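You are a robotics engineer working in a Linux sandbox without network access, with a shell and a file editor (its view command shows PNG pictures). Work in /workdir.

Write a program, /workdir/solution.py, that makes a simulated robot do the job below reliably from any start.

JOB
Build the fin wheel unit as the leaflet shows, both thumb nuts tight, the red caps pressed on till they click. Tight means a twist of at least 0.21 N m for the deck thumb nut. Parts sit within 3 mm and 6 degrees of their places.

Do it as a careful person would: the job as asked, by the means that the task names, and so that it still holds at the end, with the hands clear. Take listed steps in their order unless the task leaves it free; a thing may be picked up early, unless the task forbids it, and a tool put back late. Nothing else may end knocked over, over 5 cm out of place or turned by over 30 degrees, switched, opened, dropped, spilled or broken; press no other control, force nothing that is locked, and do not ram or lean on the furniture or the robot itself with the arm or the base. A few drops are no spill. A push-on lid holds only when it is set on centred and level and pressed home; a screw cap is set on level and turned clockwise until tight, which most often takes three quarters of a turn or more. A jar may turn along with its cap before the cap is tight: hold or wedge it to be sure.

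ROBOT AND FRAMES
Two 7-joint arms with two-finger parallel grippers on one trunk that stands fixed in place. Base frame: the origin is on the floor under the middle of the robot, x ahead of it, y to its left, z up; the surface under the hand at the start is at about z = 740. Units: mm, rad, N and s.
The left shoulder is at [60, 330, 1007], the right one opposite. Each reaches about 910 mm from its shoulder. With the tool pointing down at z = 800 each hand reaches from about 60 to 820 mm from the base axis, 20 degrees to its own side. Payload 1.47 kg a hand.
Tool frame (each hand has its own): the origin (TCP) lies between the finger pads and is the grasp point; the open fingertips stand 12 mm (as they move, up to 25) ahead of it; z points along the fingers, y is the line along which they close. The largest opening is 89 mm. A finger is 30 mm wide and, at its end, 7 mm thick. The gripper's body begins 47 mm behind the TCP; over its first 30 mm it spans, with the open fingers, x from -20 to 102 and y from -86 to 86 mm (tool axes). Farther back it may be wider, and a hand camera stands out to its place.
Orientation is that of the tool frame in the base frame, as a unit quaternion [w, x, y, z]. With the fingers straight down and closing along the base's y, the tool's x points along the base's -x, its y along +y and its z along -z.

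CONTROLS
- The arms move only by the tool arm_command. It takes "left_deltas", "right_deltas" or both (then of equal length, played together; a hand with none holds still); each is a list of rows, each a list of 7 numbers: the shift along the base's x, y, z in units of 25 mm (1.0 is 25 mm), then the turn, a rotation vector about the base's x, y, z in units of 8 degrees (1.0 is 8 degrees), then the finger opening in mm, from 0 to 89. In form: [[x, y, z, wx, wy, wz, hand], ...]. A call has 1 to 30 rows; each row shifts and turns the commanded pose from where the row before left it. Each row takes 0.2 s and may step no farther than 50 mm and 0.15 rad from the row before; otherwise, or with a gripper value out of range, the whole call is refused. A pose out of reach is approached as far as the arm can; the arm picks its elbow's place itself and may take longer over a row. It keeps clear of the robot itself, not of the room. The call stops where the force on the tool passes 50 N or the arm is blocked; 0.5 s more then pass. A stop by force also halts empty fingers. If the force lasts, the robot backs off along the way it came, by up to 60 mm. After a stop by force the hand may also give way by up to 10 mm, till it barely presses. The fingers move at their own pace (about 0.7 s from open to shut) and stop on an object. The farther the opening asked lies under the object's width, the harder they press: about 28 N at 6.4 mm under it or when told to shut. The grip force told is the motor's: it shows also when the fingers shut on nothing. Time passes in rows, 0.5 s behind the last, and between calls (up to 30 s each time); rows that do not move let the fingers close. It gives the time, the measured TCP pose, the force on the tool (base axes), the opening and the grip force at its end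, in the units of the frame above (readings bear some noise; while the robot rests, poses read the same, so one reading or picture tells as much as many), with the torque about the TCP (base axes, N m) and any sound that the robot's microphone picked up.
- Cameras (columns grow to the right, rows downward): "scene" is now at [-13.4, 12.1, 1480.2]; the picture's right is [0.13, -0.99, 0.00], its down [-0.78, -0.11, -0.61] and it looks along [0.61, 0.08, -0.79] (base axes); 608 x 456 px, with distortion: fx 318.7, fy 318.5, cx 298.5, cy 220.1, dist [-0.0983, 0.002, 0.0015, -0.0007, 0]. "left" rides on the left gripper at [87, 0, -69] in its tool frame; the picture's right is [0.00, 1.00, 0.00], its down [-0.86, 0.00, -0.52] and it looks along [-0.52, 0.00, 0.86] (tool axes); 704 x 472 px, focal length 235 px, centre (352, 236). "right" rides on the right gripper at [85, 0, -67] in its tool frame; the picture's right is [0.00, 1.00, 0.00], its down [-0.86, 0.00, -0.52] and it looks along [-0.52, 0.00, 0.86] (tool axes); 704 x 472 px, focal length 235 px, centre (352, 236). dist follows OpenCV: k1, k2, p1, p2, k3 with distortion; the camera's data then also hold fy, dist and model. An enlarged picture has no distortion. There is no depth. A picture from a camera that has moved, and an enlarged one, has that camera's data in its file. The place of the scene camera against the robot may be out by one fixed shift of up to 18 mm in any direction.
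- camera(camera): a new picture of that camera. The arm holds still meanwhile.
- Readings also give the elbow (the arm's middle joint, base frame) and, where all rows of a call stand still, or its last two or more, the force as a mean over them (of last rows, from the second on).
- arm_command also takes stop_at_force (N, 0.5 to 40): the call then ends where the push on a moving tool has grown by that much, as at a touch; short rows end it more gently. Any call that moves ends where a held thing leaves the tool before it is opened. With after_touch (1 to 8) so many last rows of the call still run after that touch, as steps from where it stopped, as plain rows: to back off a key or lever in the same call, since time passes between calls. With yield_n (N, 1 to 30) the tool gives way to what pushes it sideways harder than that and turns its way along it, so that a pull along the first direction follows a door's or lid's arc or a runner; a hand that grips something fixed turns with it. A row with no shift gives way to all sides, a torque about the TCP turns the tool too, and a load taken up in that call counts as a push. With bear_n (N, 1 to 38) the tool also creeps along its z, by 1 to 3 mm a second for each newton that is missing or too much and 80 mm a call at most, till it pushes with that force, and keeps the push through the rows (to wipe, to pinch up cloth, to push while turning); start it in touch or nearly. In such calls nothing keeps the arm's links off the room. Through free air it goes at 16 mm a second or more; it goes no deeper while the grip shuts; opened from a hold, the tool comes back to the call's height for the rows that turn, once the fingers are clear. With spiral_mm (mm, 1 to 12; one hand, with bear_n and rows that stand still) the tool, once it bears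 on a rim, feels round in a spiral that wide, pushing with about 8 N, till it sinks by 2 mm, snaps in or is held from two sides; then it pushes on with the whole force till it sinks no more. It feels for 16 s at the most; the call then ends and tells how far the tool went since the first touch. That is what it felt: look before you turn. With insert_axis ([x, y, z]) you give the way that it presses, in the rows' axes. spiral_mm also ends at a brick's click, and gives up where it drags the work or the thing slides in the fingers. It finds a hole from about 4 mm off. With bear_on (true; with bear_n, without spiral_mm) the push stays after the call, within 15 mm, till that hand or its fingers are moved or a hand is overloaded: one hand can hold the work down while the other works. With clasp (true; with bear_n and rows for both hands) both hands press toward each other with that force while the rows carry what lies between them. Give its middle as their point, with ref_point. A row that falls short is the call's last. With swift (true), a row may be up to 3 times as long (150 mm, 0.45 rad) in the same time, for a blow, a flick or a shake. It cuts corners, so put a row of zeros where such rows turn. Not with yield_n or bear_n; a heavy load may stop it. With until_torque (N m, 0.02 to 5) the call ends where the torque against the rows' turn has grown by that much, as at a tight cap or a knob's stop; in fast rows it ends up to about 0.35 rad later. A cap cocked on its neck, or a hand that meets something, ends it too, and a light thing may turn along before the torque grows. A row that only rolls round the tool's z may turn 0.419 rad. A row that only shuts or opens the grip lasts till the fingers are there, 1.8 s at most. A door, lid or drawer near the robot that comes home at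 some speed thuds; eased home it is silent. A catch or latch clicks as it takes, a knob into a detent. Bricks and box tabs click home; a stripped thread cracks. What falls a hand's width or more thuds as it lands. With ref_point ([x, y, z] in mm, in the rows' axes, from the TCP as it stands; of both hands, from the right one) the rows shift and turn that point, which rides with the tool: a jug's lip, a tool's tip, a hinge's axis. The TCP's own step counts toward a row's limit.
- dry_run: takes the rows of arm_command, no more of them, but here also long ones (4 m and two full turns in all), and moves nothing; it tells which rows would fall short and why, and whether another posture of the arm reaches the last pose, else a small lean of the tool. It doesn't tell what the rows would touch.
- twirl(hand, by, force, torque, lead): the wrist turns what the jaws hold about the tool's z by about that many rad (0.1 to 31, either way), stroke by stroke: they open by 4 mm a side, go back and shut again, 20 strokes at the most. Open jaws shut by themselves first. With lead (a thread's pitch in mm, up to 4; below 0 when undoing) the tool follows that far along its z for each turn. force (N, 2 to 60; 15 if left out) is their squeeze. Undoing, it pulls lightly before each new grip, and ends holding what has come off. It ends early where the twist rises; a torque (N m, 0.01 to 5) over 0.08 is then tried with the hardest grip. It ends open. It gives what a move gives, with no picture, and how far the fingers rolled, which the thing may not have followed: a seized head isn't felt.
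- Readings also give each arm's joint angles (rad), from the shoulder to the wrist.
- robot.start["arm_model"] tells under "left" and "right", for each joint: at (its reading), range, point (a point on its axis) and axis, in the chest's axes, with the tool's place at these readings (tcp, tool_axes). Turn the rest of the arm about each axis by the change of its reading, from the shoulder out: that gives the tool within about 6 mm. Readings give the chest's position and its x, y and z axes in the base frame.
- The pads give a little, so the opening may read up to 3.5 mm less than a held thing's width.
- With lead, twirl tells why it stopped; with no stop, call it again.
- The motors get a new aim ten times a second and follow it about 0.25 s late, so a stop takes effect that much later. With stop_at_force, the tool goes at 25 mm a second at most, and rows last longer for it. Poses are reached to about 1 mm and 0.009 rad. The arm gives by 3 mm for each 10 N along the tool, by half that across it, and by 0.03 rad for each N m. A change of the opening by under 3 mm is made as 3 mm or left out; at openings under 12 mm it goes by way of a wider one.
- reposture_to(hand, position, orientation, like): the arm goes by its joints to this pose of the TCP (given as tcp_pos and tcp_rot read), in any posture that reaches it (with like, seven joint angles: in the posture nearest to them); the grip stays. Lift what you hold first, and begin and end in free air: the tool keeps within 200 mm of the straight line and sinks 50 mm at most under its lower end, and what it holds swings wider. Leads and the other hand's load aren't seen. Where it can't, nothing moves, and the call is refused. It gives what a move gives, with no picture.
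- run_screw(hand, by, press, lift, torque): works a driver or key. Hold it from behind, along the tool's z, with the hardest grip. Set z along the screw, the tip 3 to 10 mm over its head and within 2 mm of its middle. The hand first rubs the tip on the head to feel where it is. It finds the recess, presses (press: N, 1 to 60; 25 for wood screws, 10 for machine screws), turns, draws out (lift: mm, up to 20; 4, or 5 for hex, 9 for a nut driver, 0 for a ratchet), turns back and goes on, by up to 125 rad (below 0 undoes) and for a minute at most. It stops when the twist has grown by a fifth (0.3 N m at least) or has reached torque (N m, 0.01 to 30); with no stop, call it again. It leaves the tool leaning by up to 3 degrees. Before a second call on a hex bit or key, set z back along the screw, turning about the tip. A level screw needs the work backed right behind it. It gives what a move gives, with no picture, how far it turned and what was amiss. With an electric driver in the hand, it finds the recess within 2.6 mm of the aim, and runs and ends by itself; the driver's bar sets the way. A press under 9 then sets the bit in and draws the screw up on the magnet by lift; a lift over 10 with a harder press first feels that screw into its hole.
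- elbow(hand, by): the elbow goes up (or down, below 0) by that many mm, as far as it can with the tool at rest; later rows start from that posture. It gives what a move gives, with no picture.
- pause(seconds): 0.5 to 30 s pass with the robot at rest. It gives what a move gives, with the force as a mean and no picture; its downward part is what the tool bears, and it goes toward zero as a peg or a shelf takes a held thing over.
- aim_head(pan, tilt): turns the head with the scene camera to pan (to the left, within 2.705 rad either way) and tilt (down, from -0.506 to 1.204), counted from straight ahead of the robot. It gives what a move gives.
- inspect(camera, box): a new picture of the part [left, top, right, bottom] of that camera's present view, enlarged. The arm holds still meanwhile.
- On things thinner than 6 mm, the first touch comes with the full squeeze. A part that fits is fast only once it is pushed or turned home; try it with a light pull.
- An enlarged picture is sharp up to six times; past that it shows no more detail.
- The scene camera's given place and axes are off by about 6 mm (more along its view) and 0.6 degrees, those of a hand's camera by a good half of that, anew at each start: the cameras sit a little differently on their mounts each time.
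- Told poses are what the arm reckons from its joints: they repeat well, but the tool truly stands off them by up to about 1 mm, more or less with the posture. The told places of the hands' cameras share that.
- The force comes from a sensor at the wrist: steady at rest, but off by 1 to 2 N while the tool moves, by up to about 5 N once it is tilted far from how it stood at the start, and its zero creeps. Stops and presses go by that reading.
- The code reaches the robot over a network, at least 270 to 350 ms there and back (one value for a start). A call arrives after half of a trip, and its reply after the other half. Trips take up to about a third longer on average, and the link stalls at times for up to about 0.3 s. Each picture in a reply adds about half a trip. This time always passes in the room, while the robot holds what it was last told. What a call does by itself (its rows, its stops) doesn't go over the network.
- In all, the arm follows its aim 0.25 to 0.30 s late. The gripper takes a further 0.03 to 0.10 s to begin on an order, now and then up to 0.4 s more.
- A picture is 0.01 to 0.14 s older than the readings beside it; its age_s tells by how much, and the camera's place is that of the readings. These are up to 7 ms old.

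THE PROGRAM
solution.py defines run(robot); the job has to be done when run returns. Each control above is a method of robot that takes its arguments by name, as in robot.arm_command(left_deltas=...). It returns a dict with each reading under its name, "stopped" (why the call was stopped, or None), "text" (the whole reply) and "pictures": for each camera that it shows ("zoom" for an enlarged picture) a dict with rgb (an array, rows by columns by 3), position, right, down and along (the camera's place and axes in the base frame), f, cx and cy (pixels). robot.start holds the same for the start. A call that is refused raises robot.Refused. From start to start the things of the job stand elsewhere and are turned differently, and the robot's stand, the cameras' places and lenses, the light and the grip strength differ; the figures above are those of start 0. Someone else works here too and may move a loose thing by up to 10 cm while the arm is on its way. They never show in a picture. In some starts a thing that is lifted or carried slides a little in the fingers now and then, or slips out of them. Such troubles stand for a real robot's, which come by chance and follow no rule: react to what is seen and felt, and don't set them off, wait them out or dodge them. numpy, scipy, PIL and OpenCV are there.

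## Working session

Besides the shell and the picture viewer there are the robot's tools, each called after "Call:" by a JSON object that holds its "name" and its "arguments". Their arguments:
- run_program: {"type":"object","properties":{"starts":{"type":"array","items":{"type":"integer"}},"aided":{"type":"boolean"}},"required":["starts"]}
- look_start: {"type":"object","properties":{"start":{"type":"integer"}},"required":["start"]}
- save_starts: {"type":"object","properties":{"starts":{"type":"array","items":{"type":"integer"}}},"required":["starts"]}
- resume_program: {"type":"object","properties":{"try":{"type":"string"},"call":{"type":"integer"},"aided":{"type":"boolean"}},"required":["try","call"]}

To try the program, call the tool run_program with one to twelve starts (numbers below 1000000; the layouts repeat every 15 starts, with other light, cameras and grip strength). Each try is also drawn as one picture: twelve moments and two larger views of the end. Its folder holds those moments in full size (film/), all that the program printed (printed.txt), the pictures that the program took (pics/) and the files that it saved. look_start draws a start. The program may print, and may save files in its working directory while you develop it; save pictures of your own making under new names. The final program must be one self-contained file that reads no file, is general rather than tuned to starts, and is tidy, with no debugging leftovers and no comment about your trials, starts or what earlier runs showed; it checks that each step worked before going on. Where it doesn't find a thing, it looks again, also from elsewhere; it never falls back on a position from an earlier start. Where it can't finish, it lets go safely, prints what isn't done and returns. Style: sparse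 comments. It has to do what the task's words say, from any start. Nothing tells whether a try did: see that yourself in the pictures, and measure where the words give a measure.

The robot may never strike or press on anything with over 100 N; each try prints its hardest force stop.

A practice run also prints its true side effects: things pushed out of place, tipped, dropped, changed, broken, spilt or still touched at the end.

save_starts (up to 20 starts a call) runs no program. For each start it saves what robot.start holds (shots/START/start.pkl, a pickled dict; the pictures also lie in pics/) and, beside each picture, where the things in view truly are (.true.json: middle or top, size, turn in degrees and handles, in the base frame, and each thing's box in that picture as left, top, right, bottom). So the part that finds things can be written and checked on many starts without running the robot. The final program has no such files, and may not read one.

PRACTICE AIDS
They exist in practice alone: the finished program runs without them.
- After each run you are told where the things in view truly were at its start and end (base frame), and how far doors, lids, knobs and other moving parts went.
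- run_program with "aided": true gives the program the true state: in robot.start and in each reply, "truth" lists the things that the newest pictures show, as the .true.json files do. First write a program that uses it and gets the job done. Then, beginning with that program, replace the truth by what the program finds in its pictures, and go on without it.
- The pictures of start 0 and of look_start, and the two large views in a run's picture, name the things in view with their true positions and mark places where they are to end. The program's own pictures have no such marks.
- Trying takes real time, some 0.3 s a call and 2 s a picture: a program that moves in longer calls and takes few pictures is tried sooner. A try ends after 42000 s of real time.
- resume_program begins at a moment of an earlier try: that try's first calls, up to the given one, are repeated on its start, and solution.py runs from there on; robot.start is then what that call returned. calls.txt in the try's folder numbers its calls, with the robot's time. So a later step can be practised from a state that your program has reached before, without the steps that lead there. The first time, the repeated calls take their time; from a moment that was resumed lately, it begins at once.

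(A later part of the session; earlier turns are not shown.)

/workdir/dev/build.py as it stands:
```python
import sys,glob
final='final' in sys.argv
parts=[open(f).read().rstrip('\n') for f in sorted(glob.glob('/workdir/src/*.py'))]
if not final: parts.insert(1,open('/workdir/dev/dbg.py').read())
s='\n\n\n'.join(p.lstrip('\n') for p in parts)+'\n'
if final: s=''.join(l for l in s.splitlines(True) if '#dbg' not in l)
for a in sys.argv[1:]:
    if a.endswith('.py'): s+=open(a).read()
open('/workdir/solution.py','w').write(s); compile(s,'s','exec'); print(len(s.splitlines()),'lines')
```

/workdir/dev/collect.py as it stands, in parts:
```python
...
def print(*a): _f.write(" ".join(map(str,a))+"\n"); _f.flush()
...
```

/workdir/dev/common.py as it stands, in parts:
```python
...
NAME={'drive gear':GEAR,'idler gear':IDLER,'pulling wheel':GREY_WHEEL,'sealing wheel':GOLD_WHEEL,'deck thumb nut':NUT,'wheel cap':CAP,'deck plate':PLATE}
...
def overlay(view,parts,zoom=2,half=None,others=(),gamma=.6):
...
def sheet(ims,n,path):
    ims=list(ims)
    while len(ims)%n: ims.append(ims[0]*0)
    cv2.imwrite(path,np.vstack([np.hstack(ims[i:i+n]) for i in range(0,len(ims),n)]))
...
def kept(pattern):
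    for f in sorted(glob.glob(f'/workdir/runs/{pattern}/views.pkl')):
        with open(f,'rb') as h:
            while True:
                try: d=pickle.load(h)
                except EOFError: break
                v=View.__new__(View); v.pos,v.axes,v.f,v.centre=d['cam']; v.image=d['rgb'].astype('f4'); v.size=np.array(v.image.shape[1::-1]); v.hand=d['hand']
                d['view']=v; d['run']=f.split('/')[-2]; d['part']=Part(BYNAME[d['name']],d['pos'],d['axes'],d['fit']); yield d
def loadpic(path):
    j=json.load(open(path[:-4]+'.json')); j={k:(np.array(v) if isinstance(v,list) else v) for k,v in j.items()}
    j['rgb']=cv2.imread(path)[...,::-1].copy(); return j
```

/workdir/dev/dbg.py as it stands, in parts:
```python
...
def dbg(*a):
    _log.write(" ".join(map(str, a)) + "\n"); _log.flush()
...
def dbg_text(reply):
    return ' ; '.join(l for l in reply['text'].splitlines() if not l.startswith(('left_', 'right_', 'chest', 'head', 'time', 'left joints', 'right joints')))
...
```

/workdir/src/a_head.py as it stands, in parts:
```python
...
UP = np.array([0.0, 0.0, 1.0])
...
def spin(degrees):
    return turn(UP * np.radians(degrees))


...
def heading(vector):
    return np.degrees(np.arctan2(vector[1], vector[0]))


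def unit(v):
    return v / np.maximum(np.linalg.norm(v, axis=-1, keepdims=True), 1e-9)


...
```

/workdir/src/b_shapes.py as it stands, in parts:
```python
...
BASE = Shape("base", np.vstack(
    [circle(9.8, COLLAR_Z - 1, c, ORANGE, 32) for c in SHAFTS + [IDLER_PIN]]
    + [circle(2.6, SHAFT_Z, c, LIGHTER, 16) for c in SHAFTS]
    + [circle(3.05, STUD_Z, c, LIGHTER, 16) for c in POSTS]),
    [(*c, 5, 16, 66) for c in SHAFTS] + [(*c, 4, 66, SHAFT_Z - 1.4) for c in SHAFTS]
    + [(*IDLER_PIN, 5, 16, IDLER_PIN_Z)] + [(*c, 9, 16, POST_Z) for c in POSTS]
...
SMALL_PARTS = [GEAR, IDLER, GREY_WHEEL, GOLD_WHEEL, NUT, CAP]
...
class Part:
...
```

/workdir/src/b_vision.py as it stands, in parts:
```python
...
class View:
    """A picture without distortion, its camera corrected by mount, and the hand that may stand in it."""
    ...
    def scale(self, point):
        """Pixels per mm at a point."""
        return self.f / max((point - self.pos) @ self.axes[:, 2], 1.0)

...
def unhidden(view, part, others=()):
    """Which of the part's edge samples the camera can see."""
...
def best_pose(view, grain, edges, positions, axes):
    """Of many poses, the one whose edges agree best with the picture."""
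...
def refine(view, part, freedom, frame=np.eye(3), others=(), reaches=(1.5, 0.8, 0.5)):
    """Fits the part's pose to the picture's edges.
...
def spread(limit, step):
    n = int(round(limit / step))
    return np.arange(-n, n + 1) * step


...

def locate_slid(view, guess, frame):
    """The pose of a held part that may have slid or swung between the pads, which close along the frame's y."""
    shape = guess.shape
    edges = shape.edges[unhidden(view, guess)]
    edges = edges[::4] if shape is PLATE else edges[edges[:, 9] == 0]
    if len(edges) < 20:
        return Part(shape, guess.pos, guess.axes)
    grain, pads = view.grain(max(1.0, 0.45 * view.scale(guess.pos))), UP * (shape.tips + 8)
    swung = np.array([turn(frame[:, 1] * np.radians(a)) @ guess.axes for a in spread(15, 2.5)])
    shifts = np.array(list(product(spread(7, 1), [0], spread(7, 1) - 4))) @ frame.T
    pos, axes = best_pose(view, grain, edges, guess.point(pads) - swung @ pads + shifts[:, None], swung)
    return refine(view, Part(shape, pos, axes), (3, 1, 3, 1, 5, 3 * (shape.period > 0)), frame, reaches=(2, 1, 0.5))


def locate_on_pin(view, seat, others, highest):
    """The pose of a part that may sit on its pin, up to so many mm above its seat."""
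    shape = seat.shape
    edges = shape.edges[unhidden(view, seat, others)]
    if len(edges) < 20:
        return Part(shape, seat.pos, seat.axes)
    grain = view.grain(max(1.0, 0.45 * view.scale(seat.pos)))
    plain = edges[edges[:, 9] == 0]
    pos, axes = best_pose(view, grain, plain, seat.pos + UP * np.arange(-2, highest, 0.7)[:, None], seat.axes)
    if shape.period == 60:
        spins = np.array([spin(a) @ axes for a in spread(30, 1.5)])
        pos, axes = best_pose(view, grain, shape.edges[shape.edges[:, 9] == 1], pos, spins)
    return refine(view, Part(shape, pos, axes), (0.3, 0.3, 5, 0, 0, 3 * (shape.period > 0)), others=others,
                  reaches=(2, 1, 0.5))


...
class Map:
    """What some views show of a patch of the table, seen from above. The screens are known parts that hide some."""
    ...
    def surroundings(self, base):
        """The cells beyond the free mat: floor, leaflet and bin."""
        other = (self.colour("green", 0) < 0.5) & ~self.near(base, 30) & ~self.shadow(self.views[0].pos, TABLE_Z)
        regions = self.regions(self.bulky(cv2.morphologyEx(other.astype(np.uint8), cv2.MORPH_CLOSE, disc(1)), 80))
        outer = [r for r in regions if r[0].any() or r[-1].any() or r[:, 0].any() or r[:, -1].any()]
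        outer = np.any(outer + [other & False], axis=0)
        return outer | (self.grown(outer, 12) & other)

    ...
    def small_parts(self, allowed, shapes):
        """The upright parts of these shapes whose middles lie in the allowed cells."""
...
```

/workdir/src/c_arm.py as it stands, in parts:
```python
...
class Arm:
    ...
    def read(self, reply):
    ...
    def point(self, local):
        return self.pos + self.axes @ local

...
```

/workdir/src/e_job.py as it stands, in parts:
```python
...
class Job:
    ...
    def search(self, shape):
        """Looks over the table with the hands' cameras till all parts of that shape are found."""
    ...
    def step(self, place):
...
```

Call:
{"name": "resume_program", "arguments": {"try": "runs/022_start19", "call": 215, "aided": true}}

```text
start 19: the program ran to its end; ended at 861 s after 112 calls; force stops 0; side effects: none; picture: runs/025_start19/film.png
truly, at the start (base frame, mm): drive gear middle [505.0, -284.0, 763.0], turned 180.0 degrees; pulling wheel middle [813.0, 105.0, 747.0], turned -77.0 degrees; drive gear middle [570.0, -418.0, 763.0], turned -156.0 degrees; sealing wheel middle [577.0, 147.0, 747.0], turned -82.0 degrees; drive gear middle [704.0, -125.0, 763.0], turned 30.0 degrees; pulling wheel middle [559.0, -13.0, 747.0], turned 46.0 degrees; drive gear middle [687.0, -245.0, 763.0], turned 134.0 degrees; sealing wheel middle [488.0, 241.0, 747.0], turned 95.0 degrees; idler gear middle [477.0, -4.0, 751.0], turned -85.0 degrees; deck plate middle [690.0, 339.0, 751.0], turned 7.0 degrees; wheel cap middle [694.0, 210.0, 747.0], turned -108.0 degrees; wheel cap middle [569.0, 454.0, 747.0], turned -81.0 degrees; wheel cap middle [735.0, 524.0, 747.0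], turned 11.0 degrees; wheel cap middle [884.0, 426.0, 747.0], turned 143.0 degrees; deck thumb nut middle [569.0, -249.0, 755.0], turned 89.0 degrees; deck thumb nut middle [585.0, -341.0, 755.0], turned -25.0 degrees
truly, at the end (base frame, mm): drive gear middle [700.0, 95.0, 783.0], turned -145.0 degrees; pulling wheel middle [813.0, 105.0, 747.0], turned -77.0 degrees; drive gear middle [650.0, 95.0, 783.0], turned -115.0 degrees; sealing wheel middle [577.0, 147.0, 747.0], turned -82.0 degrees; drive gear middle [650.0, 5.0, 783.0], turned 14.0 degrees; pulling wheel middle [559.0, -13.0, 747.0], turned 46.0 degrees; drive gear middle [700.0, 5.0, 783.0], turned 141.0 degrees; sealing wheel middle [488.0, 241.0, 747.0], turned 95.0 degrees; idler gear middle [700.0, 50.0, 771.0], turned -98.0 degrees; deck plate middle [675.0, 49.0, 796.0], turned -90.0 degrees; wheel cap middle [694.0, 210.0, 747.0], turned -108.0 degrees; wheel cap middle [569.0, 454.0, 747.0], turned -81.0 degrees; wheel cap middle [735.0, 524.0, 747.0], turned 11.0 degrees; wheel cap middle [884.0, 426.0, 747.0], turned 143.0 degrees; deck thumb nut middle [675.0, 160.0, 805.0], turned 145.0 degrees; deck thumb nut middle [675.0, -60.0, 805.0], turned -10.0 degrees
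```

```bash
cd /workdir && cat $(ls -d runs/* | tail -1)/dbg.txt | cut -c1-120 | paste - -
```

```text
start 830.7 0.02 41.9 0.0 161.2 [-179.0] fingers rolled: 15.708 ; strokes: 6	shut 830.9 0.02 28.2 22.8 101.9 [-179.0] 
turn 830.9 0.05 28.2 23.1 109.1 [173.0] 	turn 830.8 0.04 28.2 22.7 116.7 [165.0] 
turn 830.8 0.04 28.2 23.2 124.0 [158.0] 	turn 830.8 0.02 28.2 23.0 131.5 [149.0] 
turn 830.8 0.03 28.2 22.6 138.7 [142.0] 	turn 830.7 0.01 28.2 23.0 146.3 [134.0] 
turn 830.7 0.0 28.2 23.8 153.6 [126.0] 	turn 830.7 0.02 28.2 22.7 160.9 [118.0] 
turn 830.6 0.03 28.2 22.7 168.4 [110.0] 	turn 830.6 0.03 28.2 23.5 175.2 [102.0] 
turn 830.6 0.02 28.2 22.5 175.2 [94.0] 	turn 830.6 0.01 27.5 22.6 175.1 [88.0] 
turn 830.5 0.0 27.5 23.2 175.6 [87.0] right hand out of reach, approached as far as the arm can: row 1 (row 1: joint 7 a	turn 830.5 0.0 27.5 22.7 175.7 [87.0] right hand out of reach, approached as far as the arm can: row 1 (row 1: joint 7 a
turn 830.5 0.02 27.5 22.7 175.6 [87.0] right hand out of reach, approached as far as the arm can: row 1 (row 1: joint 7 	turn 830.5 0.01 27.5 22.7 175.6 [87.0] right hand out of reach, approached as far as the arm can: row 1 (row 1: joint 7 
shut 831.1 0.0 28.2 22.3 46.7 [87.0] 	turn 831.1 0.04 28.2 23.3 54.8 [79.0] 
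turn 831.1 0.03 28.2 22.5 62.9 [71.0] 	turn 831.0 0.04 28.2 23.0 70.8 [64.0] 
turn 831.0 0.04 28.2 23.2 78.8 [56.0] 	turn 831.0 0.05 28.2 22.8 86.9 [48.0] 
turn 830.9 0.05 28.2 22.0 94.8 [40.0] 	turn 830.9 0.03 28.2 22.9 103.1 [31.0] 
turn 830.9 0.05 28.2 22.2 111.2 [23.0] 	turn 830.8 0.03 28.2 22.8 119.3 [15.0] 
turn 830.8 0.04 28.2 22.8 127.0 [8.0] 	turn 830.8 0.04 28.2 22.9 135.2 [-1.0] 
turn 830.7 0.17 28.2 23.0 142.8 [-8.0] 	turn 830.3 0.16 28.2 22.7 150.9 [-9.0] 
turn 830.3 0.2 28.2 22.8 159.2 [-9.0] 	turn 830.2 0.12 27.5 22.7 167.0 [-9.0] 
turn 830.3 0.14 28.2 23.1 175.3 [-9.0] 	shut 830.5 0.02 27.5 23.2 46.6 [-9.0] 
turn 830.6 0.21 28.2 23.2 54.7 [-9.0] 	turn 830.5 0.18 27.5 22.4 62.7 [-9.0] 
turn 830.5 0.08 28.2 23.1 70.7 [-9.0] 	turn 831.0 0.11 27.5 23.1 78.7 [-9.0] 
turn 830.9 0.13 28.2 23.1 86.8 [-10.0] 	turn 830.8 0.09 27.5 23.1 94.8 [-10.0] 
turn 830.8 0.2 28.2 23.6 102.9 [-10.0] 	turn 830.9 0.19 27.5 22.7 110.9 [-10.0] 
turn 830.9 0.14 28.2 22.8 119.2 [-10.0] 	turn 831.0 0.13 27.5 22.9 127.0 [-10.0] 
turn 830.9 0.09 28.2 22.8 135.1 [-10.0] 	turn 830.8 0.19 27.5 23.0 143.1 [-10.0] 
turn 830.6 0.14 28.2 23.0 151.3 [-10.0] 	turn 831.0 0.18 27.5 22.7 159.0 [-10.0] 
turn 830.9 0.11 28.2 22.8 167.1 [-10.0] 	turn 831.0 0.16 28.2 22.8 175.1 [-10.0] 
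```

```bash
cd /workdir && cat > dev/x_nut.py <<'E'


def run(robot):
    s = robot.start
    side = min(('left', 'right'), key=lambda k: abs(s[k + '_tcp_pos'][0] - 675))
    def yaw():
        t = robot.inspect(camera=side, box=[300, 200, 400, 300])['truth']
        return [x['yaw'] for x in t if 'nut' in x['name'] and abs(x['centre'][1] + 60) < 9]
    def show(tag, r, y=True): dbg(tag, np.array(r[side + '_ft_torque'])[2], round(np.degrees(r[side + '_joint angles'][6]), 1), y and yaw(), dbg_text(r)[:110])
    def go(rows, **k): return robot.arm_command(**{side + '_deltas': rows}, **k)
    go([[0, 0, 0, 0, 0, 1, 40]] * 24)
    go([[0] * 7])
    show('turn', go([[0, 0, -.001, 0, 0, -1, 0]] * 22))
    for k in range(16):
        show('step', go([[0, 0, 0, 0, 0, -.125, 0]]))
    go([[0] * 6 + [40]]); go([[0, 0, 0, 0, 0, 1, 40]] * 15)
    for k in range(3):
        show('tw', robot.twirl(hand=side, by=6, force=60, torque=.33))
    for k in range(3):
        go([[0, 0, 0, 0, 0, 1, 40]] * 12 if k else [[0] * 6 + [40]]); go([[0] * 7])
        show('swift', go([[0, 0, 0, 0, 0, -3, 0]] * 4, swift=True)); go([[0] * 6 + [40]])
    go([[0] * 7])
    for k in range(3):
        show('shake', go([[0, 0, 0, 0, 0, -1.5, 0], [0] * 7, [0, 0, 0, 0, 0, -1.5, 0], [0] * 7], swift=True))
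    go([[0] * 6 + [40]])
E
python3 dev/build.py dev/x_nut.py
```

```text
1413 lines
```

Call:
{"name": "resume_program", "arguments": {"try": "runs/022_start19", "call": 215, "aided": true}}

```text
start 19: the program ran to its end; ended at 935 s after 67 calls; force stops 0; side effects: none; picture: runs/026_start19/film.png
truly, at the start (base frame, mm): drive gear middle [505.0, -284.0, 763.0], turned 180.0 degrees; pulling wheel middle [813.0, 105.0, 747.0], turned -77.0 degrees; drive gear middle [570.0, -418.0, 763.0], turned -156.0 degrees; sealing wheel middle [577.0, 147.0, 747.0], turned -82.0 degrees; drive gear middle [704.0, -125.0, 763.0], turned 30.0 degrees; pulling wheel middle [559.0, -13.0, 747.0], turned 46.0 degrees; drive gear middle [687.0, -245.0, 763.0], turned 134.0 degrees; sealing wheel middle [488.0, 241.0, 747.0], turned 95.0 degrees; idler gear middle [477.0, -4.0, 751.0], turned -85.0 degrees; deck plate middle [690.0, 339.0, 751.0], turned 7.0 degrees; wheel cap middle [694.0, 210.0, 747.0], turned -108.0 degrees; wheel cap middle [569.0, 454.0, 747.0], turned -81.0 degrees; wheel cap middle [735.0, 524.0, 747.0], turned 11.0 degrees; wheel cap middle [884.0, 426.0, 747.0], turned 143.0 degrees; deck thumb nut middle [569.0, -249.0, 755.0], turned 89.0 degrees; deck thumb nut middle [585.0, -341.0, 755.0], turned -25.0 degrees
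truly, at the end (base frame, mm): drive gear middle [700.0, 95.0, 783.0], turned -145.0 degrees; pulling wheel middle [813.0, 105.0, 747.0], turned -77.0 degrees; drive gear middle [650.0, 95.0, 783.0], turned -115.0 degrees; sealing wheel middle [577.0, 147.0, 747.0], turned -82.0 degrees; drive gear middle [650.0, 5.0, 783.0], turned 14.0 degrees; pulling wheel middle [559.0, -13.0, 747.0], turned 46.0 degrees; drive gear middle [700.0, 5.0, 783.0], turned 141.0 degrees; sealing wheel middle [488.0, 241.0, 747.0], turned 95.0 degrees; deck plate middle [675.0, 49.0, 796.0], turned -90.0 degrees; wheel cap middle [694.0, 210.0, 747.0], turned -108.0 degrees; wheel cap middle [569.0, 454.0, 747.0], turned -81.0 degrees; wheel cap middle [735.0, 524.0, 747.0], turned 11.0 degrees; wheel cap middle [884.0, 426.0, 747.0], turned 143.0 degrees; deck thumb nut middle [675.0, 160.0, 805.0], turned 145.0 degrees; deck thumb nut middle [675.0, -60.0, 805.0], turned -12.0 degrees; leaflet middle [966.0, 50.0, 873.0], turned -87.0 degrees
```

```bash
cd /workdir && cat $(ls -d runs/* | tail -1)/dbg.txt | cut -c1-150
```

```text
turn 0.05 146.4 [5.0] 
step 0.05 147.7 [4.0] 
step 0.05 148.5 [3.0] 
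step 0.05 149.4 [2.0] 
step 0.04 150.3 [1.0] 
step 0.05 151.2 [0.0] 
step 0.05 152.1 [-1.0] 
step 0.07 152.9 [-1.0] 
step 0.07 153.8 [-2.0] 
step 0.11 154.8 [-3.0] 
step 0.1 155.5 [-4.0] 
step 0.15 156.6 [-5.0] 
step 0.1 157.6 [-5.0] 
step 0.08 158.5 [-6.0] 
step 0.18 159.1 [-7.0] 
step 0.2 159.9 [-7.0] 
step 0.21 160.8 [-7.0] 
tw 0.03 34.6 [-10.0] fingers rolled: 6.004 ; strokes: 4
tw 0.03 19.3 [-11.0] fingers rolled: 6.004 ; strokes: 4
tw 0.03 3.9 [-12.0] fingers rolled: 6.004 ; strokes: 4
swift 0.19 93.2 [-12.0] 
swift 0.15 93.1 [-12.0] 
swift 0.21 93.0 [-12.0] 
shake 0.08 115.4 [-12.0] 
shake 0.17 137.4 [-12.0] 
shake 0.11 159.6 [-12.0] 
```

```bash
cd /workdir && cat > dev/held.py <<'E'
import re,sys,glob,numpy as np
np.set_printoptions(precision=1,suppress=True,linewidth=200)
n=0
for f in sorted(glob.glob(f'/workdir/runs/{sys.argv[1]}*/dbg.txt')):
    L=open(f).read().splitlines(); step=''
    for i,l in enumerate(L):
        if l.startswith('STEP'): step=l
        if l.startswith('  held') and L[i+1].startswith('  held'):
            n+=1; A=[[np.array(x.split(),float) for x in re.findall(r'\[([^\],]*)\]',k)] for k in (l,L[i+1])]
            fit=[float(re.search(r'\] ([\d.]+) [\d.]+( \||\s*$)',k).group(1)) for k in (l,L[i+1])]
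            tilt=float(re.search(r'tilt (\d+)',l).group(1)) if 'tilt' in l else -1
            z=re.search(r'z \[([\d.]+)',l); z=float(z.group(1)) if z else 832
            if tilt>1 or abs(z-832)>1.5 or fit[1]-fit[0]>.15: print(f.split('/')[-2][4:],step[5:30],'tilt',tilt,'z',z,fit,A[0][0],'|',A[1][0],A[1][1],'err',*(a[2] for a in A if len(a)>2))
print(n)
E
python3 dev/held.py 022
cat > dev/t19.py <<'E'
exec(open('/workdir/dev/common.py').read())
import resource
V=[View(loadpic(f),np.zeros(6)) for f in sorted(glob.glob('/workdir/runs/022_start16/pics/*_zoom.png'))[:3]]
base=Part(BASE,np.array([675.,-100,740])); print(V[0].image.shape,resource.getrusage(0).ru_maxrss//1024)
t=time.time(); table=Map(V,base.pos[:2]-(330,720),base.pos[:2]+(400,720),[base]); o=table.surroundings(base); P=table.small_parts(~o,SMALL_PARTS); print(len(P),time.time()-t,resource.getrusage(0).ru_maxrss//1024)
E
python3 dev/t19.py; du -sh runs; df -h /workdir | tail -1
```

```text
start11 4 drive gear right 0 36 - tilt 0.0 z 830.0 [0.86, 0.87] [ 0.3  0.1 -0.5] | [-0.1  0.1 -0.7] [-0.1  0.2  0. ] err [ 0.7 -0.7 -0.4] [ 1.  -0.6 -0.2]
start12 3 drive gear right 0 88 - tilt 0.0 z 831.0 [0.18, 0.66] [0.4 0.5 0.4] | [-4.1  1.1 -0.1] [-0.1  1.6  0.6] err [-1.1 -0.1  0.5] [ 2.7 -0.7  1. ]
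start15 6 thumb nut left 0 -56 44 tilt 2.0 z 832.0 [0.99, 1.0] [-0.8 -1.8  0.8] | [-1.4 -1.   0.4] [1.5 0.4 0. ] err [ 0.1  1.6 -0.8] [ 0.6  1.1 -0.3]
start16 12 wheel cap left 12 4 -3 tilt 0.0 z 832.0 [0.46, 0.79] [-0.3  0.4 -0.9] | [-1.   0.3  2.3] [ 0.3 25.1  0. ] err [-1.3 -0.   0.9] [-3.2  1.3 -1.6]
start16 12 wheel cap left 12 4 -3 tilt 1.0 z 829.0 [0.58, 0.91] [-1.9  0.2 -1.7] | [-2.3 -0.  -3.2] [-0.1  1.  -0. ] err [-0.8 -0.8 -0.7] [-0.5 -0.5  0.8]
start16 13 wheel cap left 24 0 -3 tilt 0.0 z 832.0 [0.52, 0.73] [-0.2 -0.1 -0.8] | [ 0.  -0.1  3.7] [ 0.1 14.9  0. ] err [-1.4 -0.5  0.4] [-3.   0.7 -3.9]
start16 15 wheel cap left 24 -12  tilt 0.0 z 831.0 [0.53, 0.77] [ 0.   0.3 -0.9] | [0.2 0.2 3.4] [ 0.3 15.   0.1] err [-1.2 -0.1  0.1] [-2.7  1.3 -4. ]
start19 5 deck plate left 0 7 -97 tilt 0.0 z 829.0 [0.62, 0.7] [-0.8  0.5 -1.5] | [-0.5  0.7 -2.6] [-0.1  0.5 -0.6] err [-0.4  1.3 -1.5] [-0.7  1.7 -0.4]
start19 6 thumb nut right 0 8 32  tilt 0.0 z 830.0 [0.97, 0.97] [-0.3 -0.1  0.7] | [-0.2 -0.1  0.8] [-0.1 -0.1 -0. ] err [-0.3  0.3 -0.8] [-0.5  0.3 -0.8]
start8 5 deck plate left 0 -10 - tilt 0.0 z 831.0 [0.72, 0.87] [ 0.9 -0.6  0.4] | [ 2.2 -0.6  0.2] [ 0.2 -0.1 -0.1] err [-0.1 -0.8 -0.7] [-0.2  0.5 -0.5]
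86
(454, 608, 3) 96
20 1.5114247798919678 316
2.3G	runs
/dev/vda        252G  3.9G   78G   5% /
```

```bash
cd /workdir && grep -A12 "STEP 3 " runs/022_start12/dbg.txt | cut -c1-170; cat > dev/t18.py <<'E'
exec(open('/workdir/dev/common.py').read())
out=[]
D=[d for d in kept('022_start12') if d['tag']=='held']
out.append(overlay(D[3]['view'],[D[3]['part']],2,50))
D=[d for d in kept('022_start16') if d['tag']=='held' and d['name']=='wheel cap']
for d in D[:3]: out.append(overlay(d['view'],[d['part']],2,30))
sheet(out,4,'/workdir/dev/o.png')
E
python3 dev/t18.py
```

```text
STEP 3 drive gear right 0 88 -88 -3.4 None
  sight drive gear [ 652.75 -262.5   740.  ] -9.6 0.83 | true [ 0.25 -0.5   0.  ] dyaw -0.4 tilt 0 z [740.0, 786.0]
  shut 22.1 [ 0.05 -0.2  -0.2 ] [-0.6  0.   0.2] [-0.   0.7  0.1]
  held [0.38 0.5  0.37] [-0.   -0.07 -0.64] 0.18 22.1 | true [-1.15 -0.06  0.53] dyaw 1.3 tilt 0 z [831.0, 878.0]
  held [-4.14  1.07 -0.12] [-0.08  1.62  0.59] 0.66 22.1 | true [ 2.69 -0.67  1.02] dyaw 0.0 tilt 0 z [831.0, 878.0]
  SLID
  pic 4
  unit [ 0.32 -0.02  0.17] -0.06 0.95 117
  push 0 52.7 [-0.23 -0.3 ] [-0.5  0.1  0.1]
  push 1 48.4 [-1.73  0.2 ] [-2.3  0.4 -0.9]
  push 0 36.6 [-1.33  0.4 ] [-0.3  0.8 -0.6]
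  push 1 36.1 [-1.13  0.7 ] [-5.  -0.8  3.9]
  push 2 35.1 [-0.93  0.5 ] [-4.3 -0.4  6.8]
```

View /workdir/dev/o.png

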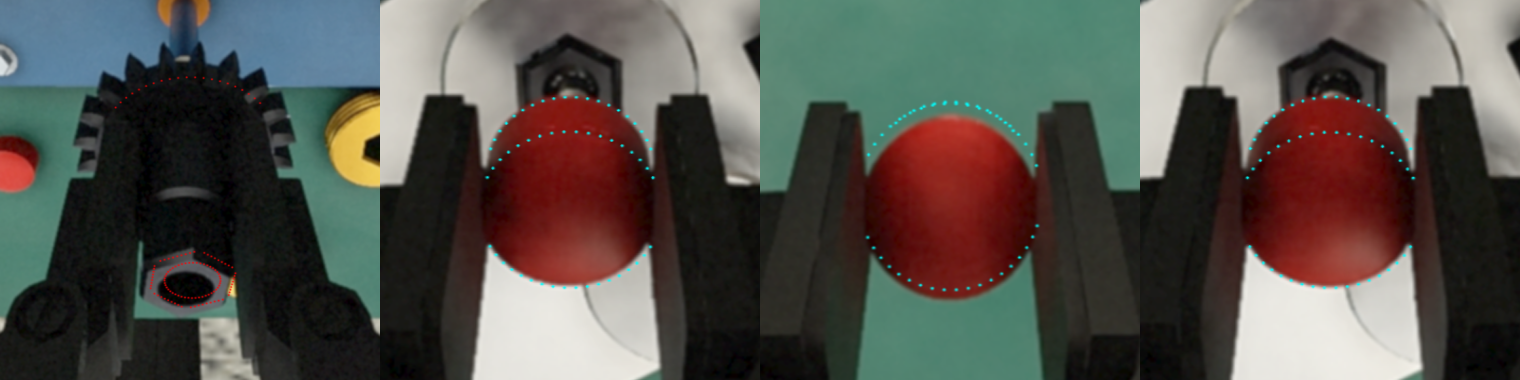

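```bash
cd /workdir && cat > dev/ed.py <<'E'
def sub(f,a,b):
    f='/workdir/src/'+f; s=open(f).read(); assert s.count(a)==1,(f,s.count(a),a); open(f,'w').write(s.replace(a,b))
def cut(f,a,b,new):
    f='/workdir/src/'+f; s=open(f).read(); i=s.index(a); j=s.index(b,i+1) if b else len(s); open(f,'w').write(s[:i]+new+s[j:])
E
python3 - <<'E'
exec(open('/workdir/dev/ed.py').read())
cut('b_vision.py','def locate_slid','def locate_on_pin','''def locate_held(view, guess, frame):
    """The pose of a held part, which may have slid between the pads. They close along the frame's y."""
    shape, places = guess.shape, [guess.pos]
    edges = shape.edges[unhidden(view, guess)]
    if len(edges) > 20:
        across = np.cross(frame[:, 1], unit(guess.pos - view.pos))
        shifts = spread(6, 0.5)[:, None, None] * across + spread(2, 0.5)[:, None] * frame[:, 1]
        grain = view.grain(max(1.0, 0.45 * view.scale(guess.pos)))
        places.append(best_pose(view, grain, edges, guess.pos + shifts, guess.axes)[0])
    fits = [refine(view, Part(shape, pos, guess.axes), (1 + k, 1, 0.8 + k, 0, 0.3, 3 * (shape.period > 0)), frame,
                   reaches=(2, 1, 0.5)) for k, pos in enumerate(places)]
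    return fits[-1] if fits[-1].fit > fits[0].fit + 0.12 else fits[0]


''')
E
cat > dev/t20.py <<'E'
exec(open('/workdir/dev/common.py').read())
import collections
R=collections.defaultdict(list)
for d in kept('022*'):
    if d['tag']!='held' or not d['truth']: continue
    g=d['part']; v=d['view']; frame=spin(heading(v.hand[1][:,1])+90)
    c=[t for t in d['truth'] if NAME.get(t['name']) is g.shape]
    t=min(c,key=lambda t:np.linalg.norm(g.point(UP*g.shape.height/2)-t['centre']))
    old=refine(v,g,(1,1,.7,0,.3,3*(g.shape.period>0)),frame,reaches=(2,1,.5)); new=locate_held(v,g,frame)
    e=[(np.array(t['centre'])-p.point(UP*g.shape.height/2))@frame for p in (old,new)]
    R[g.shape.name].append([old.fit,new.fit,*e[0],*e[1]])
    if np.linalg.norm(old.pos-new.pos)>.6: print(d['run'],g.shape.name,round(old.fit,2),round(new.fit,2),e[0],e[1])
for k,v in R.items(): v=np.array(v); print(k,len(v),v[:,:2].min(0),np.sqrt((v[:,2:]**2).mean(0)))
E
python3 dev/t20.py
```

```text
022_start12 drive gear 0.18 0.79 [-0.97 -0.02  0.61] [-0.43 -0.77 -0.7 ]
022_start16 drive gear 0.28 0.79 [-1.19  1.76  1.09] [-0.54 -0.21  0.33]
022_start16 wheel cap 0.59 0.84 [-0.85 -0.67 -0.68] [-0.58 -0.51  0.83]
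022_start20 idler gear 0.36 0.59 [ 0.49 -0.11  0.35] [-0.66 -0.1  -1.67]
idler gear 10 [0.36 0.5 ] [0.92 0.72 0.71 0.95 0.72 0.89]
drive gear 40 [0.18 0.64] [0.67 0.69 0.69 0.63 0.64 0.68]
deck plate 10 [0.6  0.61] [0.8  0.35 1.11 0.79 0.35 1.07]
thumb nut 16 [0.81 0.81] [0.5  0.74 0.43 0.5  0.74 0.45]
pulling wheel 2 [0.9 0.9] [0.71 0.65 0.31 0.71 0.65 0.31]
sealing wheel 2 [0.97 0.97] [0.48 0.41 0.34 0.48 0.42 0.33]
wheel cap 6 [0.47 0.46] [0.88 0.83 0.59 0.81 0.82 0.66]
```

```bash
cd /workdir && ls -la src dev && wc -l src/* && cat src/a_head.py src/b_shapes.py
```

```text
dev:
total 840
drwxr-xr-x 2 agent agent   4096 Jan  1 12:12 .
drwxr-xr-x 9 agent agent   4096 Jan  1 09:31 ..
-rw-r--r-- 1 agent agent    224 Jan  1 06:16 H6.npy
-rw-r--r-- 1 agent agent   1286 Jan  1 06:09 basepos.py
-rw-r--r-- 1 agent agent    481 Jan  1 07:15 build.py
-rw-r--r-- 1 agent agent   6131 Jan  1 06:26 cal.pkl
-rw-r--r-- 1 agent agent  45743 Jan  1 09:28 col.pkl
-rw-r--r-- 1 agent agent   9486 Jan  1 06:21 collect.py
-rw-r--r-- 1 agent agent   2397 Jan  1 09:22 common.py
-rw-r--r-- 1 agent agent   1735 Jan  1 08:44 dbg.py
-rw-r--r-- 1 agent agent    279 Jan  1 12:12 ed.py
-rw-r--r-- 1 agent agent    911 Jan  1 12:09 held.py
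-rw-r--r-- 1 agent agent   1583 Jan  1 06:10 lib0.py
-rw-r--r-- 1 agent agent 634180 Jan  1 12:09 o.png
-rw-r--r-- 1 agent agent   1088 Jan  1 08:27 stats.py
-rw-r--r-- 1 agent agent    334 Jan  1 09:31 sum.sh
-rw-r--r-- 1 agent agent   1108 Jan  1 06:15 t1.py
-rw-r--r-- 1 agent agent    173 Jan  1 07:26 t10.py
-rw-r--r-- 1 agent agent    553 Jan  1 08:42 t11.py
-rw-r--r-- 1 agent agent   1197 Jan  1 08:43 t12.py
-rw-r--r-- 1 agent agent    770 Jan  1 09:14 t13.py
-rw-r--r-- 1 agent agent   1224 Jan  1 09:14 t14.py
-rw-r--r-- 1 agent agent    886 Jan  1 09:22 t15.py
-rw-r--r-- 1 agent agent   2294 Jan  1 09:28 t16.py
-rw-r--r-- 1 agent agent    775 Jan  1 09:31 t17.py
-rw-r--r-- 1 agent agent    340 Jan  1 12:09 t18.py
-rw-r--r-- 1 agent agent    487 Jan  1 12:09 t19.py
-rw-r--r-- 1 agent agent   3879 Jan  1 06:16 t2.py
-rw-r--r-- 1 agent agent    850 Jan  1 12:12 t20.py
-rw-r--r-- 1 agent agent    586 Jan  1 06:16 t3.py
-rw-r--r-- 1 agent agent    815 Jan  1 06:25 t4.py
-rw-r--r-- 1 agent agent    421 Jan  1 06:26 t5.py
-rw-r--r-- 1 agent agent   1829 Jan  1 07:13 t6.py
-rw-r--r-- 1 agent agent    732 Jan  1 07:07 t7.py
-rw-r--r-- 1 agent agent   2091 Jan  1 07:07 t8.py
-rw-r--r-- 1 agent agent   1118 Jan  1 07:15 t9.py
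-rw-r--r-- 1 agent agent   1270 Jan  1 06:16 v0.py
-rw-r--r-- 1 agent agent   1005 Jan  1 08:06 x_cap.py
-rw-r--r-- 1 agent agent    763 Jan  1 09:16 x_dry.py
-rw-r--r-- 1 agent agent    427 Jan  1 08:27 x_jam.py
-rw-r--r-- 1 agent agent   1258 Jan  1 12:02 x_nut.py
-rw-r--r-- 1 agent agent    978 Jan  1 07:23 x_track.py

src:
total 88
drwxr-xr-x 2 agent agent  4096 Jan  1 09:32 .
drwxr-xr-x 9 agent agent  4096 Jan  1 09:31 ..
-rw-r--r-- 1 agent agent  1511 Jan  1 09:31 a_head.py
-rw-r--r-- 1 agent agent  6756 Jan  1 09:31 b_shapes.py
-rw-r--r-- 1 agent agent 20240 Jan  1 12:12 b_vision.py
-rw-r--r-- 1 agent agent  8441 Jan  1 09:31 c_arm.py
-rw-r--r-- 1 agent agent  4420 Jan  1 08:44 d_plan.py
-rw-r--r-- 1 agent agent 24631 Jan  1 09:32 e_job.py
   62 src/a_head.py
  134 src/b_shapes.py
  399 src/b_vision.py
  166 src/c_arm.py
   90 src/d_plan.py
  504 src/e_job.py
 1355 total
"""Builds the fin wheel unit: idler, drive gears, deck plate, thumb nuts, wheels and caps.

Lengths are in mm. A pose is a position and a 3 x 3 matrix whose columns are its axes.
A part's origin is the middle of its underside.
"""
from dataclasses import dataclass, field
from itertools import product

import cv2
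import numpy as np
from scipy.spatial.transform import Rotation

UP = np.array([0.0, 0.0, 1.0])
TABLE_Z = 740.0


class Trouble(Exception):
    """A step went wrong, or things are not as they were seen."""


# ---------------------------------------------------------------- geometry

def turn(vector):
    return Rotation.from_rotvec(vector).as_matrix()


def turn_of(matrix):
    return Rotation.from_matrix(matrix).as_rotvec()


def spin(degrees):
    return turn(UP * np.radians(degrees))


def wrap(angle, period=360.0):
    return (angle + period / 2) % period - period / 2


def heading(vector):
    return np.degrees(np.arctan2(vector[1], vector[0]))


def unit(v):
    return v / np.maximum(np.linalg.norm(v, axis=-1, keepdims=True), 1e-9)


def apart(a, b):
    return float(np.hypot(a[0] - b[0], a[1] - b[1]))


def at_height(point, z):
    return np.array([point[0], point[1], z], float)


def lean_of(axes):
    return np.degrees(np.arccos(np.clip(axes[2, 2], -1, 1)))


def tool_axes(yaw, tilt=0.0):
    """Fingers down, the camera toward the heading yaw, the fingertips swung that way by tilt."""
    return spin(yaw) @ turn([0, -np.radians(tilt), 0]) @ np.diag([1.0, -1.0, -1.0])


# ---------------------------------------------------------------- the kit

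ANY, DARKER, LIGHTER, ORANGE, REDDER = (0, 0, 0), (-0.6, -0.6, -0.6), (1, 0, 0), (1, 0, -0.5), (1, -1, 0)


def circle(radius, z, centre=(0, 0), inside=ANY, n=48):
    """Edge samples as rows of point, direction, the inside's contrast and whether it shows the spin."""
    a = np.arange(n) * 2 * np.pi / n
    c, s, o = np.cos(a), np.sin(a), np.ones(n)
    return np.column_stack([centre[0] + radius * c, centre[1] + radius * s, z * o, -s, c, 0 * o,
                            np.tile(inside, (n, 1)), 0 * o])


def polygon(corners, z, per_side, inside=ANY):
    rows = []
    for a, b in zip(corners, np.roll(corners, -1, axis=0)):
        for k in np.linspace(0.12, 0.88, per_side):
            rows.append([*(a + k * (b - a)), z, *unit(b - a), 0, *inside, 1])
    return np.array(rows)


def hexagon(flats, z):
    a = np.radians(30 + 60 * np.arange(6))
    return polygon(flats / np.sqrt(3) * np.column_stack([np.cos(a), np.sin(a)]), z, 9)


def rectangle(length, width, z, per_side):
    return polygon(np.array([[1, 1], [-1, 1], [-1, -1], [1, -1]]) * [length / 2, width / 2], z, per_side)


@dataclass(eq=False)
class Shape:
    name: str
    edges: np.ndarray
    solids: list                  # upright cylinders: x, y, radius, bottom, top
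    period: float = 0.0           # degrees after which its spin repeats
    grip: float = 0.0             # width between the pads
    tips: float = 0.0             # height of the fingertips above its underside
    looks: list = field(default_factory=list)   # rings of one colour: colour, height, inner and outer radius
    slab: tuple = ()              # length, width and thickness of a flat body
    vague: float = 0.25           # how far its edges may show from where they are listed

    @property
    def height(self):
        return max(s[4] for s in self.solids)

    @property
    def radius(self):
        return max(np.hypot(s[0], s[1]) + s[2] for s in self.solids)


# The unit's frame: x away from the robot, y to its left, z = 0 on the table.
SHAFTS = [(25, 45), (25, -45), (-25, 45), (-25, -45)]
IDLER_PIN = (25, 0)
POSTS = [(0, 110), (0, -110)]
BASE_SIZE, PLATE_SIZE, HANDLE_SIZE = (140, 270, 16), (250, 110, 4), (27, 17.5, 22)
COLLAR_Z, POST_Z, NUT_Z, WHEEL_Z, CAP_Z = 20.0, 45.3, 49.5, 51.7, 66.0
IDLER_PIN_Z, STUD_Z, SHAFT_Z = 40.5, 59.0, 74.0

BASE = Shape("base", np.vstack(
    [circle(9.8, COLLAR_Z - 1, c, ORANGE, 32) for c in SHAFTS + [IDLER_PIN]]
    + [circle(2.6, SHAFT_Z, c, LIGHTER, 16) for c in SHAFTS]
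    + [circle(3.05, STUD_Z, c, LIGHTER, 16) for c in POSTS]),
    [(*c, 5, 16, 66) for c in SHAFTS] + [(*c, 4, 66, SHAFT_Z - 1.4) for c in SHAFTS]
    + [(*IDLER_PIN, 5, 16, IDLER_PIN_Z)] + [(*c, 9, 16, POST_Z) for c in POSTS]
    + [(*c, 4, POST_Z, STUD_Z - 1) for c in POSTS], slab=BASE_SIZE)
IDLER = Shape("idler gear", np.vstack([circle(5.1, 22, inside=DARKER), circle(11, 22), circle(16.9, 10)]),
              [(0, 0, 16.9, 0, 10), (0, 0, 22.5, 0, 7), (0, 0, 11, 10, 21), (0, 0, 10, 21, 22)], 0, 22, 12,
              [("light", 8, 9, 17), ("light", 22, 6, 10), ("light", 14, 5, 11), ("clear", 8, 26, 31)])
GEAR = Shape("drive gear", np.vstack([circle(5.25, 46, inside=DARKER), hexagon(15.1, 46), circle(21.9, 10, n=72)]),
             [(0, 0, 21.9, 0, 10), (0, 0, 27.5, 0, 7), (0, 0, 11, 10, 32), (0, 0, 9, 32, 45), (0, 0, 7.5, 45, 46)],
             60, 22, 14, [("dark", 8, 0, 16), ("dark", 8, 16, 24), ("dark", 43, 0, 7), ("clear", 8, 32, 37)])
GEAR_TOP = Shape("gear's top", np.vstack([hexagon(15.1, 46), circle(2.6, SHAFT_Z - COLLAR_Z, inside=LIGHTER, n=32)]),
                 GEAR.solids, 60)
NUT = Shape("thumb nut", np.vstack([circle(4.7, 30, inside=DARKER), circle(13, 30)]),
            [(0, 0, 8, 0, 18), (0, 0, 14, 18, 29), (0, 0, 13, 29, 30)], 0, 28, 14,
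            [("dark", 28, 0, 12), ("dark", 20, 0, 12), ("dark", 6, 0, 6), ("clear", 24, 20, 25)])
WHEEL_EDGES = np.vstack([circle(23.7, 14, n=72), hexagon(20, 14)])
WHEEL_SOLIDS = [(0, 0, 24.5, 0, 13), (0, 0, 23.5, 13, 14)]
GREY_WHEEL = Shape("pulling wheel", WHEEL_EDGES, WHEEL_SOLIDS, 60, 49, 2.5,
                   [("light", 14, 13, 18), ("light", 14, 18, 23), ("unlit", 14, 0, 8), ("clear", 10, 29, 34)])
GOLD_WHEEL = Shape("sealing wheel", WHEEL_EDGES, WHEEL_SOLIDS, 60, 49, 2.5,
                   [("gold", 14, 13, 18), ("gold", 14, 18, 23), ("clear", 10, 29, 34)])
CAP = Shape("wheel cap", np.vstack([circle(13, 12.7, inside=REDDER), circle(13, 2, inside=REDDER)]),
            [(0, 0, 13, 2, 12.7), (0, 0, 10, 12.7, 14)], 0, 26, 2.5,
            [("red", 13, 0, 11), ("red", 3, 0, 11), ("clear", 7, 19, 24)])
PLATE = Shape("deck plate", np.vstack(
    [circle(12.45, 4, (y, x), DARKER) for x, y in SHAFTS] + [circle(4.5, 4, (y, x), DARKER, 24) for x, y in POSTS]
    + [rectangle(250.4, 110.3, 4, 20), rectangle(*HANDLE_SIZE, 6)]),
    [(x, y, 4.7, 4, 22) for x in (-9.3, -3, 3, 9.3) for y in (-4.5, 4.5)], 180, 17.5, 6.5, slab=PLATE_SIZE,
    vague=0.7)
SMALL_PARTS = [GEAR, IDLER, GREY_WHEEL, GOLD_WHEEL, NUT, CAP]


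@dataclass(eq=False)
class Part:
    shape: Shape
    pos: np.ndarray
    axes: np.ndarray = field(default_factory=lambda: np.eye(3))
    fit: float = 0.0
    exact: bool = False           # seen from close by

    @property
    def yaw(self):
        return heading(self.axes[:, 0])

    def point(self, local):
        return self.pos + np.asarray(local, float) @ self.axes.T

    def carried_by(self, frame):
        """This part, given in the frame, in base coordinates."""
        return Part(self.shape, frame.point(self.pos), frame.axes @ self.axes, self.fit)

    def seen_from(self, frame):
        return Part(self.shape, (self.pos - frame.pos) @ frame.axes, frame.axes.T @ self.axes, self.fit)

    def outlines(self):
        """Corner points of the convex bodies that make up the part."""
        bodies = [np.vstack([circle(radius, z, (x, y), n=16)[:, :3] for z in (bottom, top)])
                  for x, y, radius, bottom, top in self.shape.solids]
        if self.shape.slab:
            bodies.append(np.array(list(product((-0.5, 0.5), (-0.5, 0.5), (0, 1)))) * self.shape.slab)
        return [self.point(body) for body in bodies]

    def gap(self, points):
        """How far points are from the part and the room under it."""
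        x, y, z = np.moveaxis((points - self.pos) @ self.axes, -1, 0)
        gaps = [(np.hypot(x - a, y - b) - radius, z - top) for a, b, radius, _, top in self.shape.solids]
        if self.shape.slab:
            length, width, thickness = self.shape.slab
            gaps.append((np.maximum(abs(x) - length / 2, abs(y) - width / 2), z - thickness))
        return np.min([np.maximum(beside, above) for beside, above in gaps], axis=0)
```

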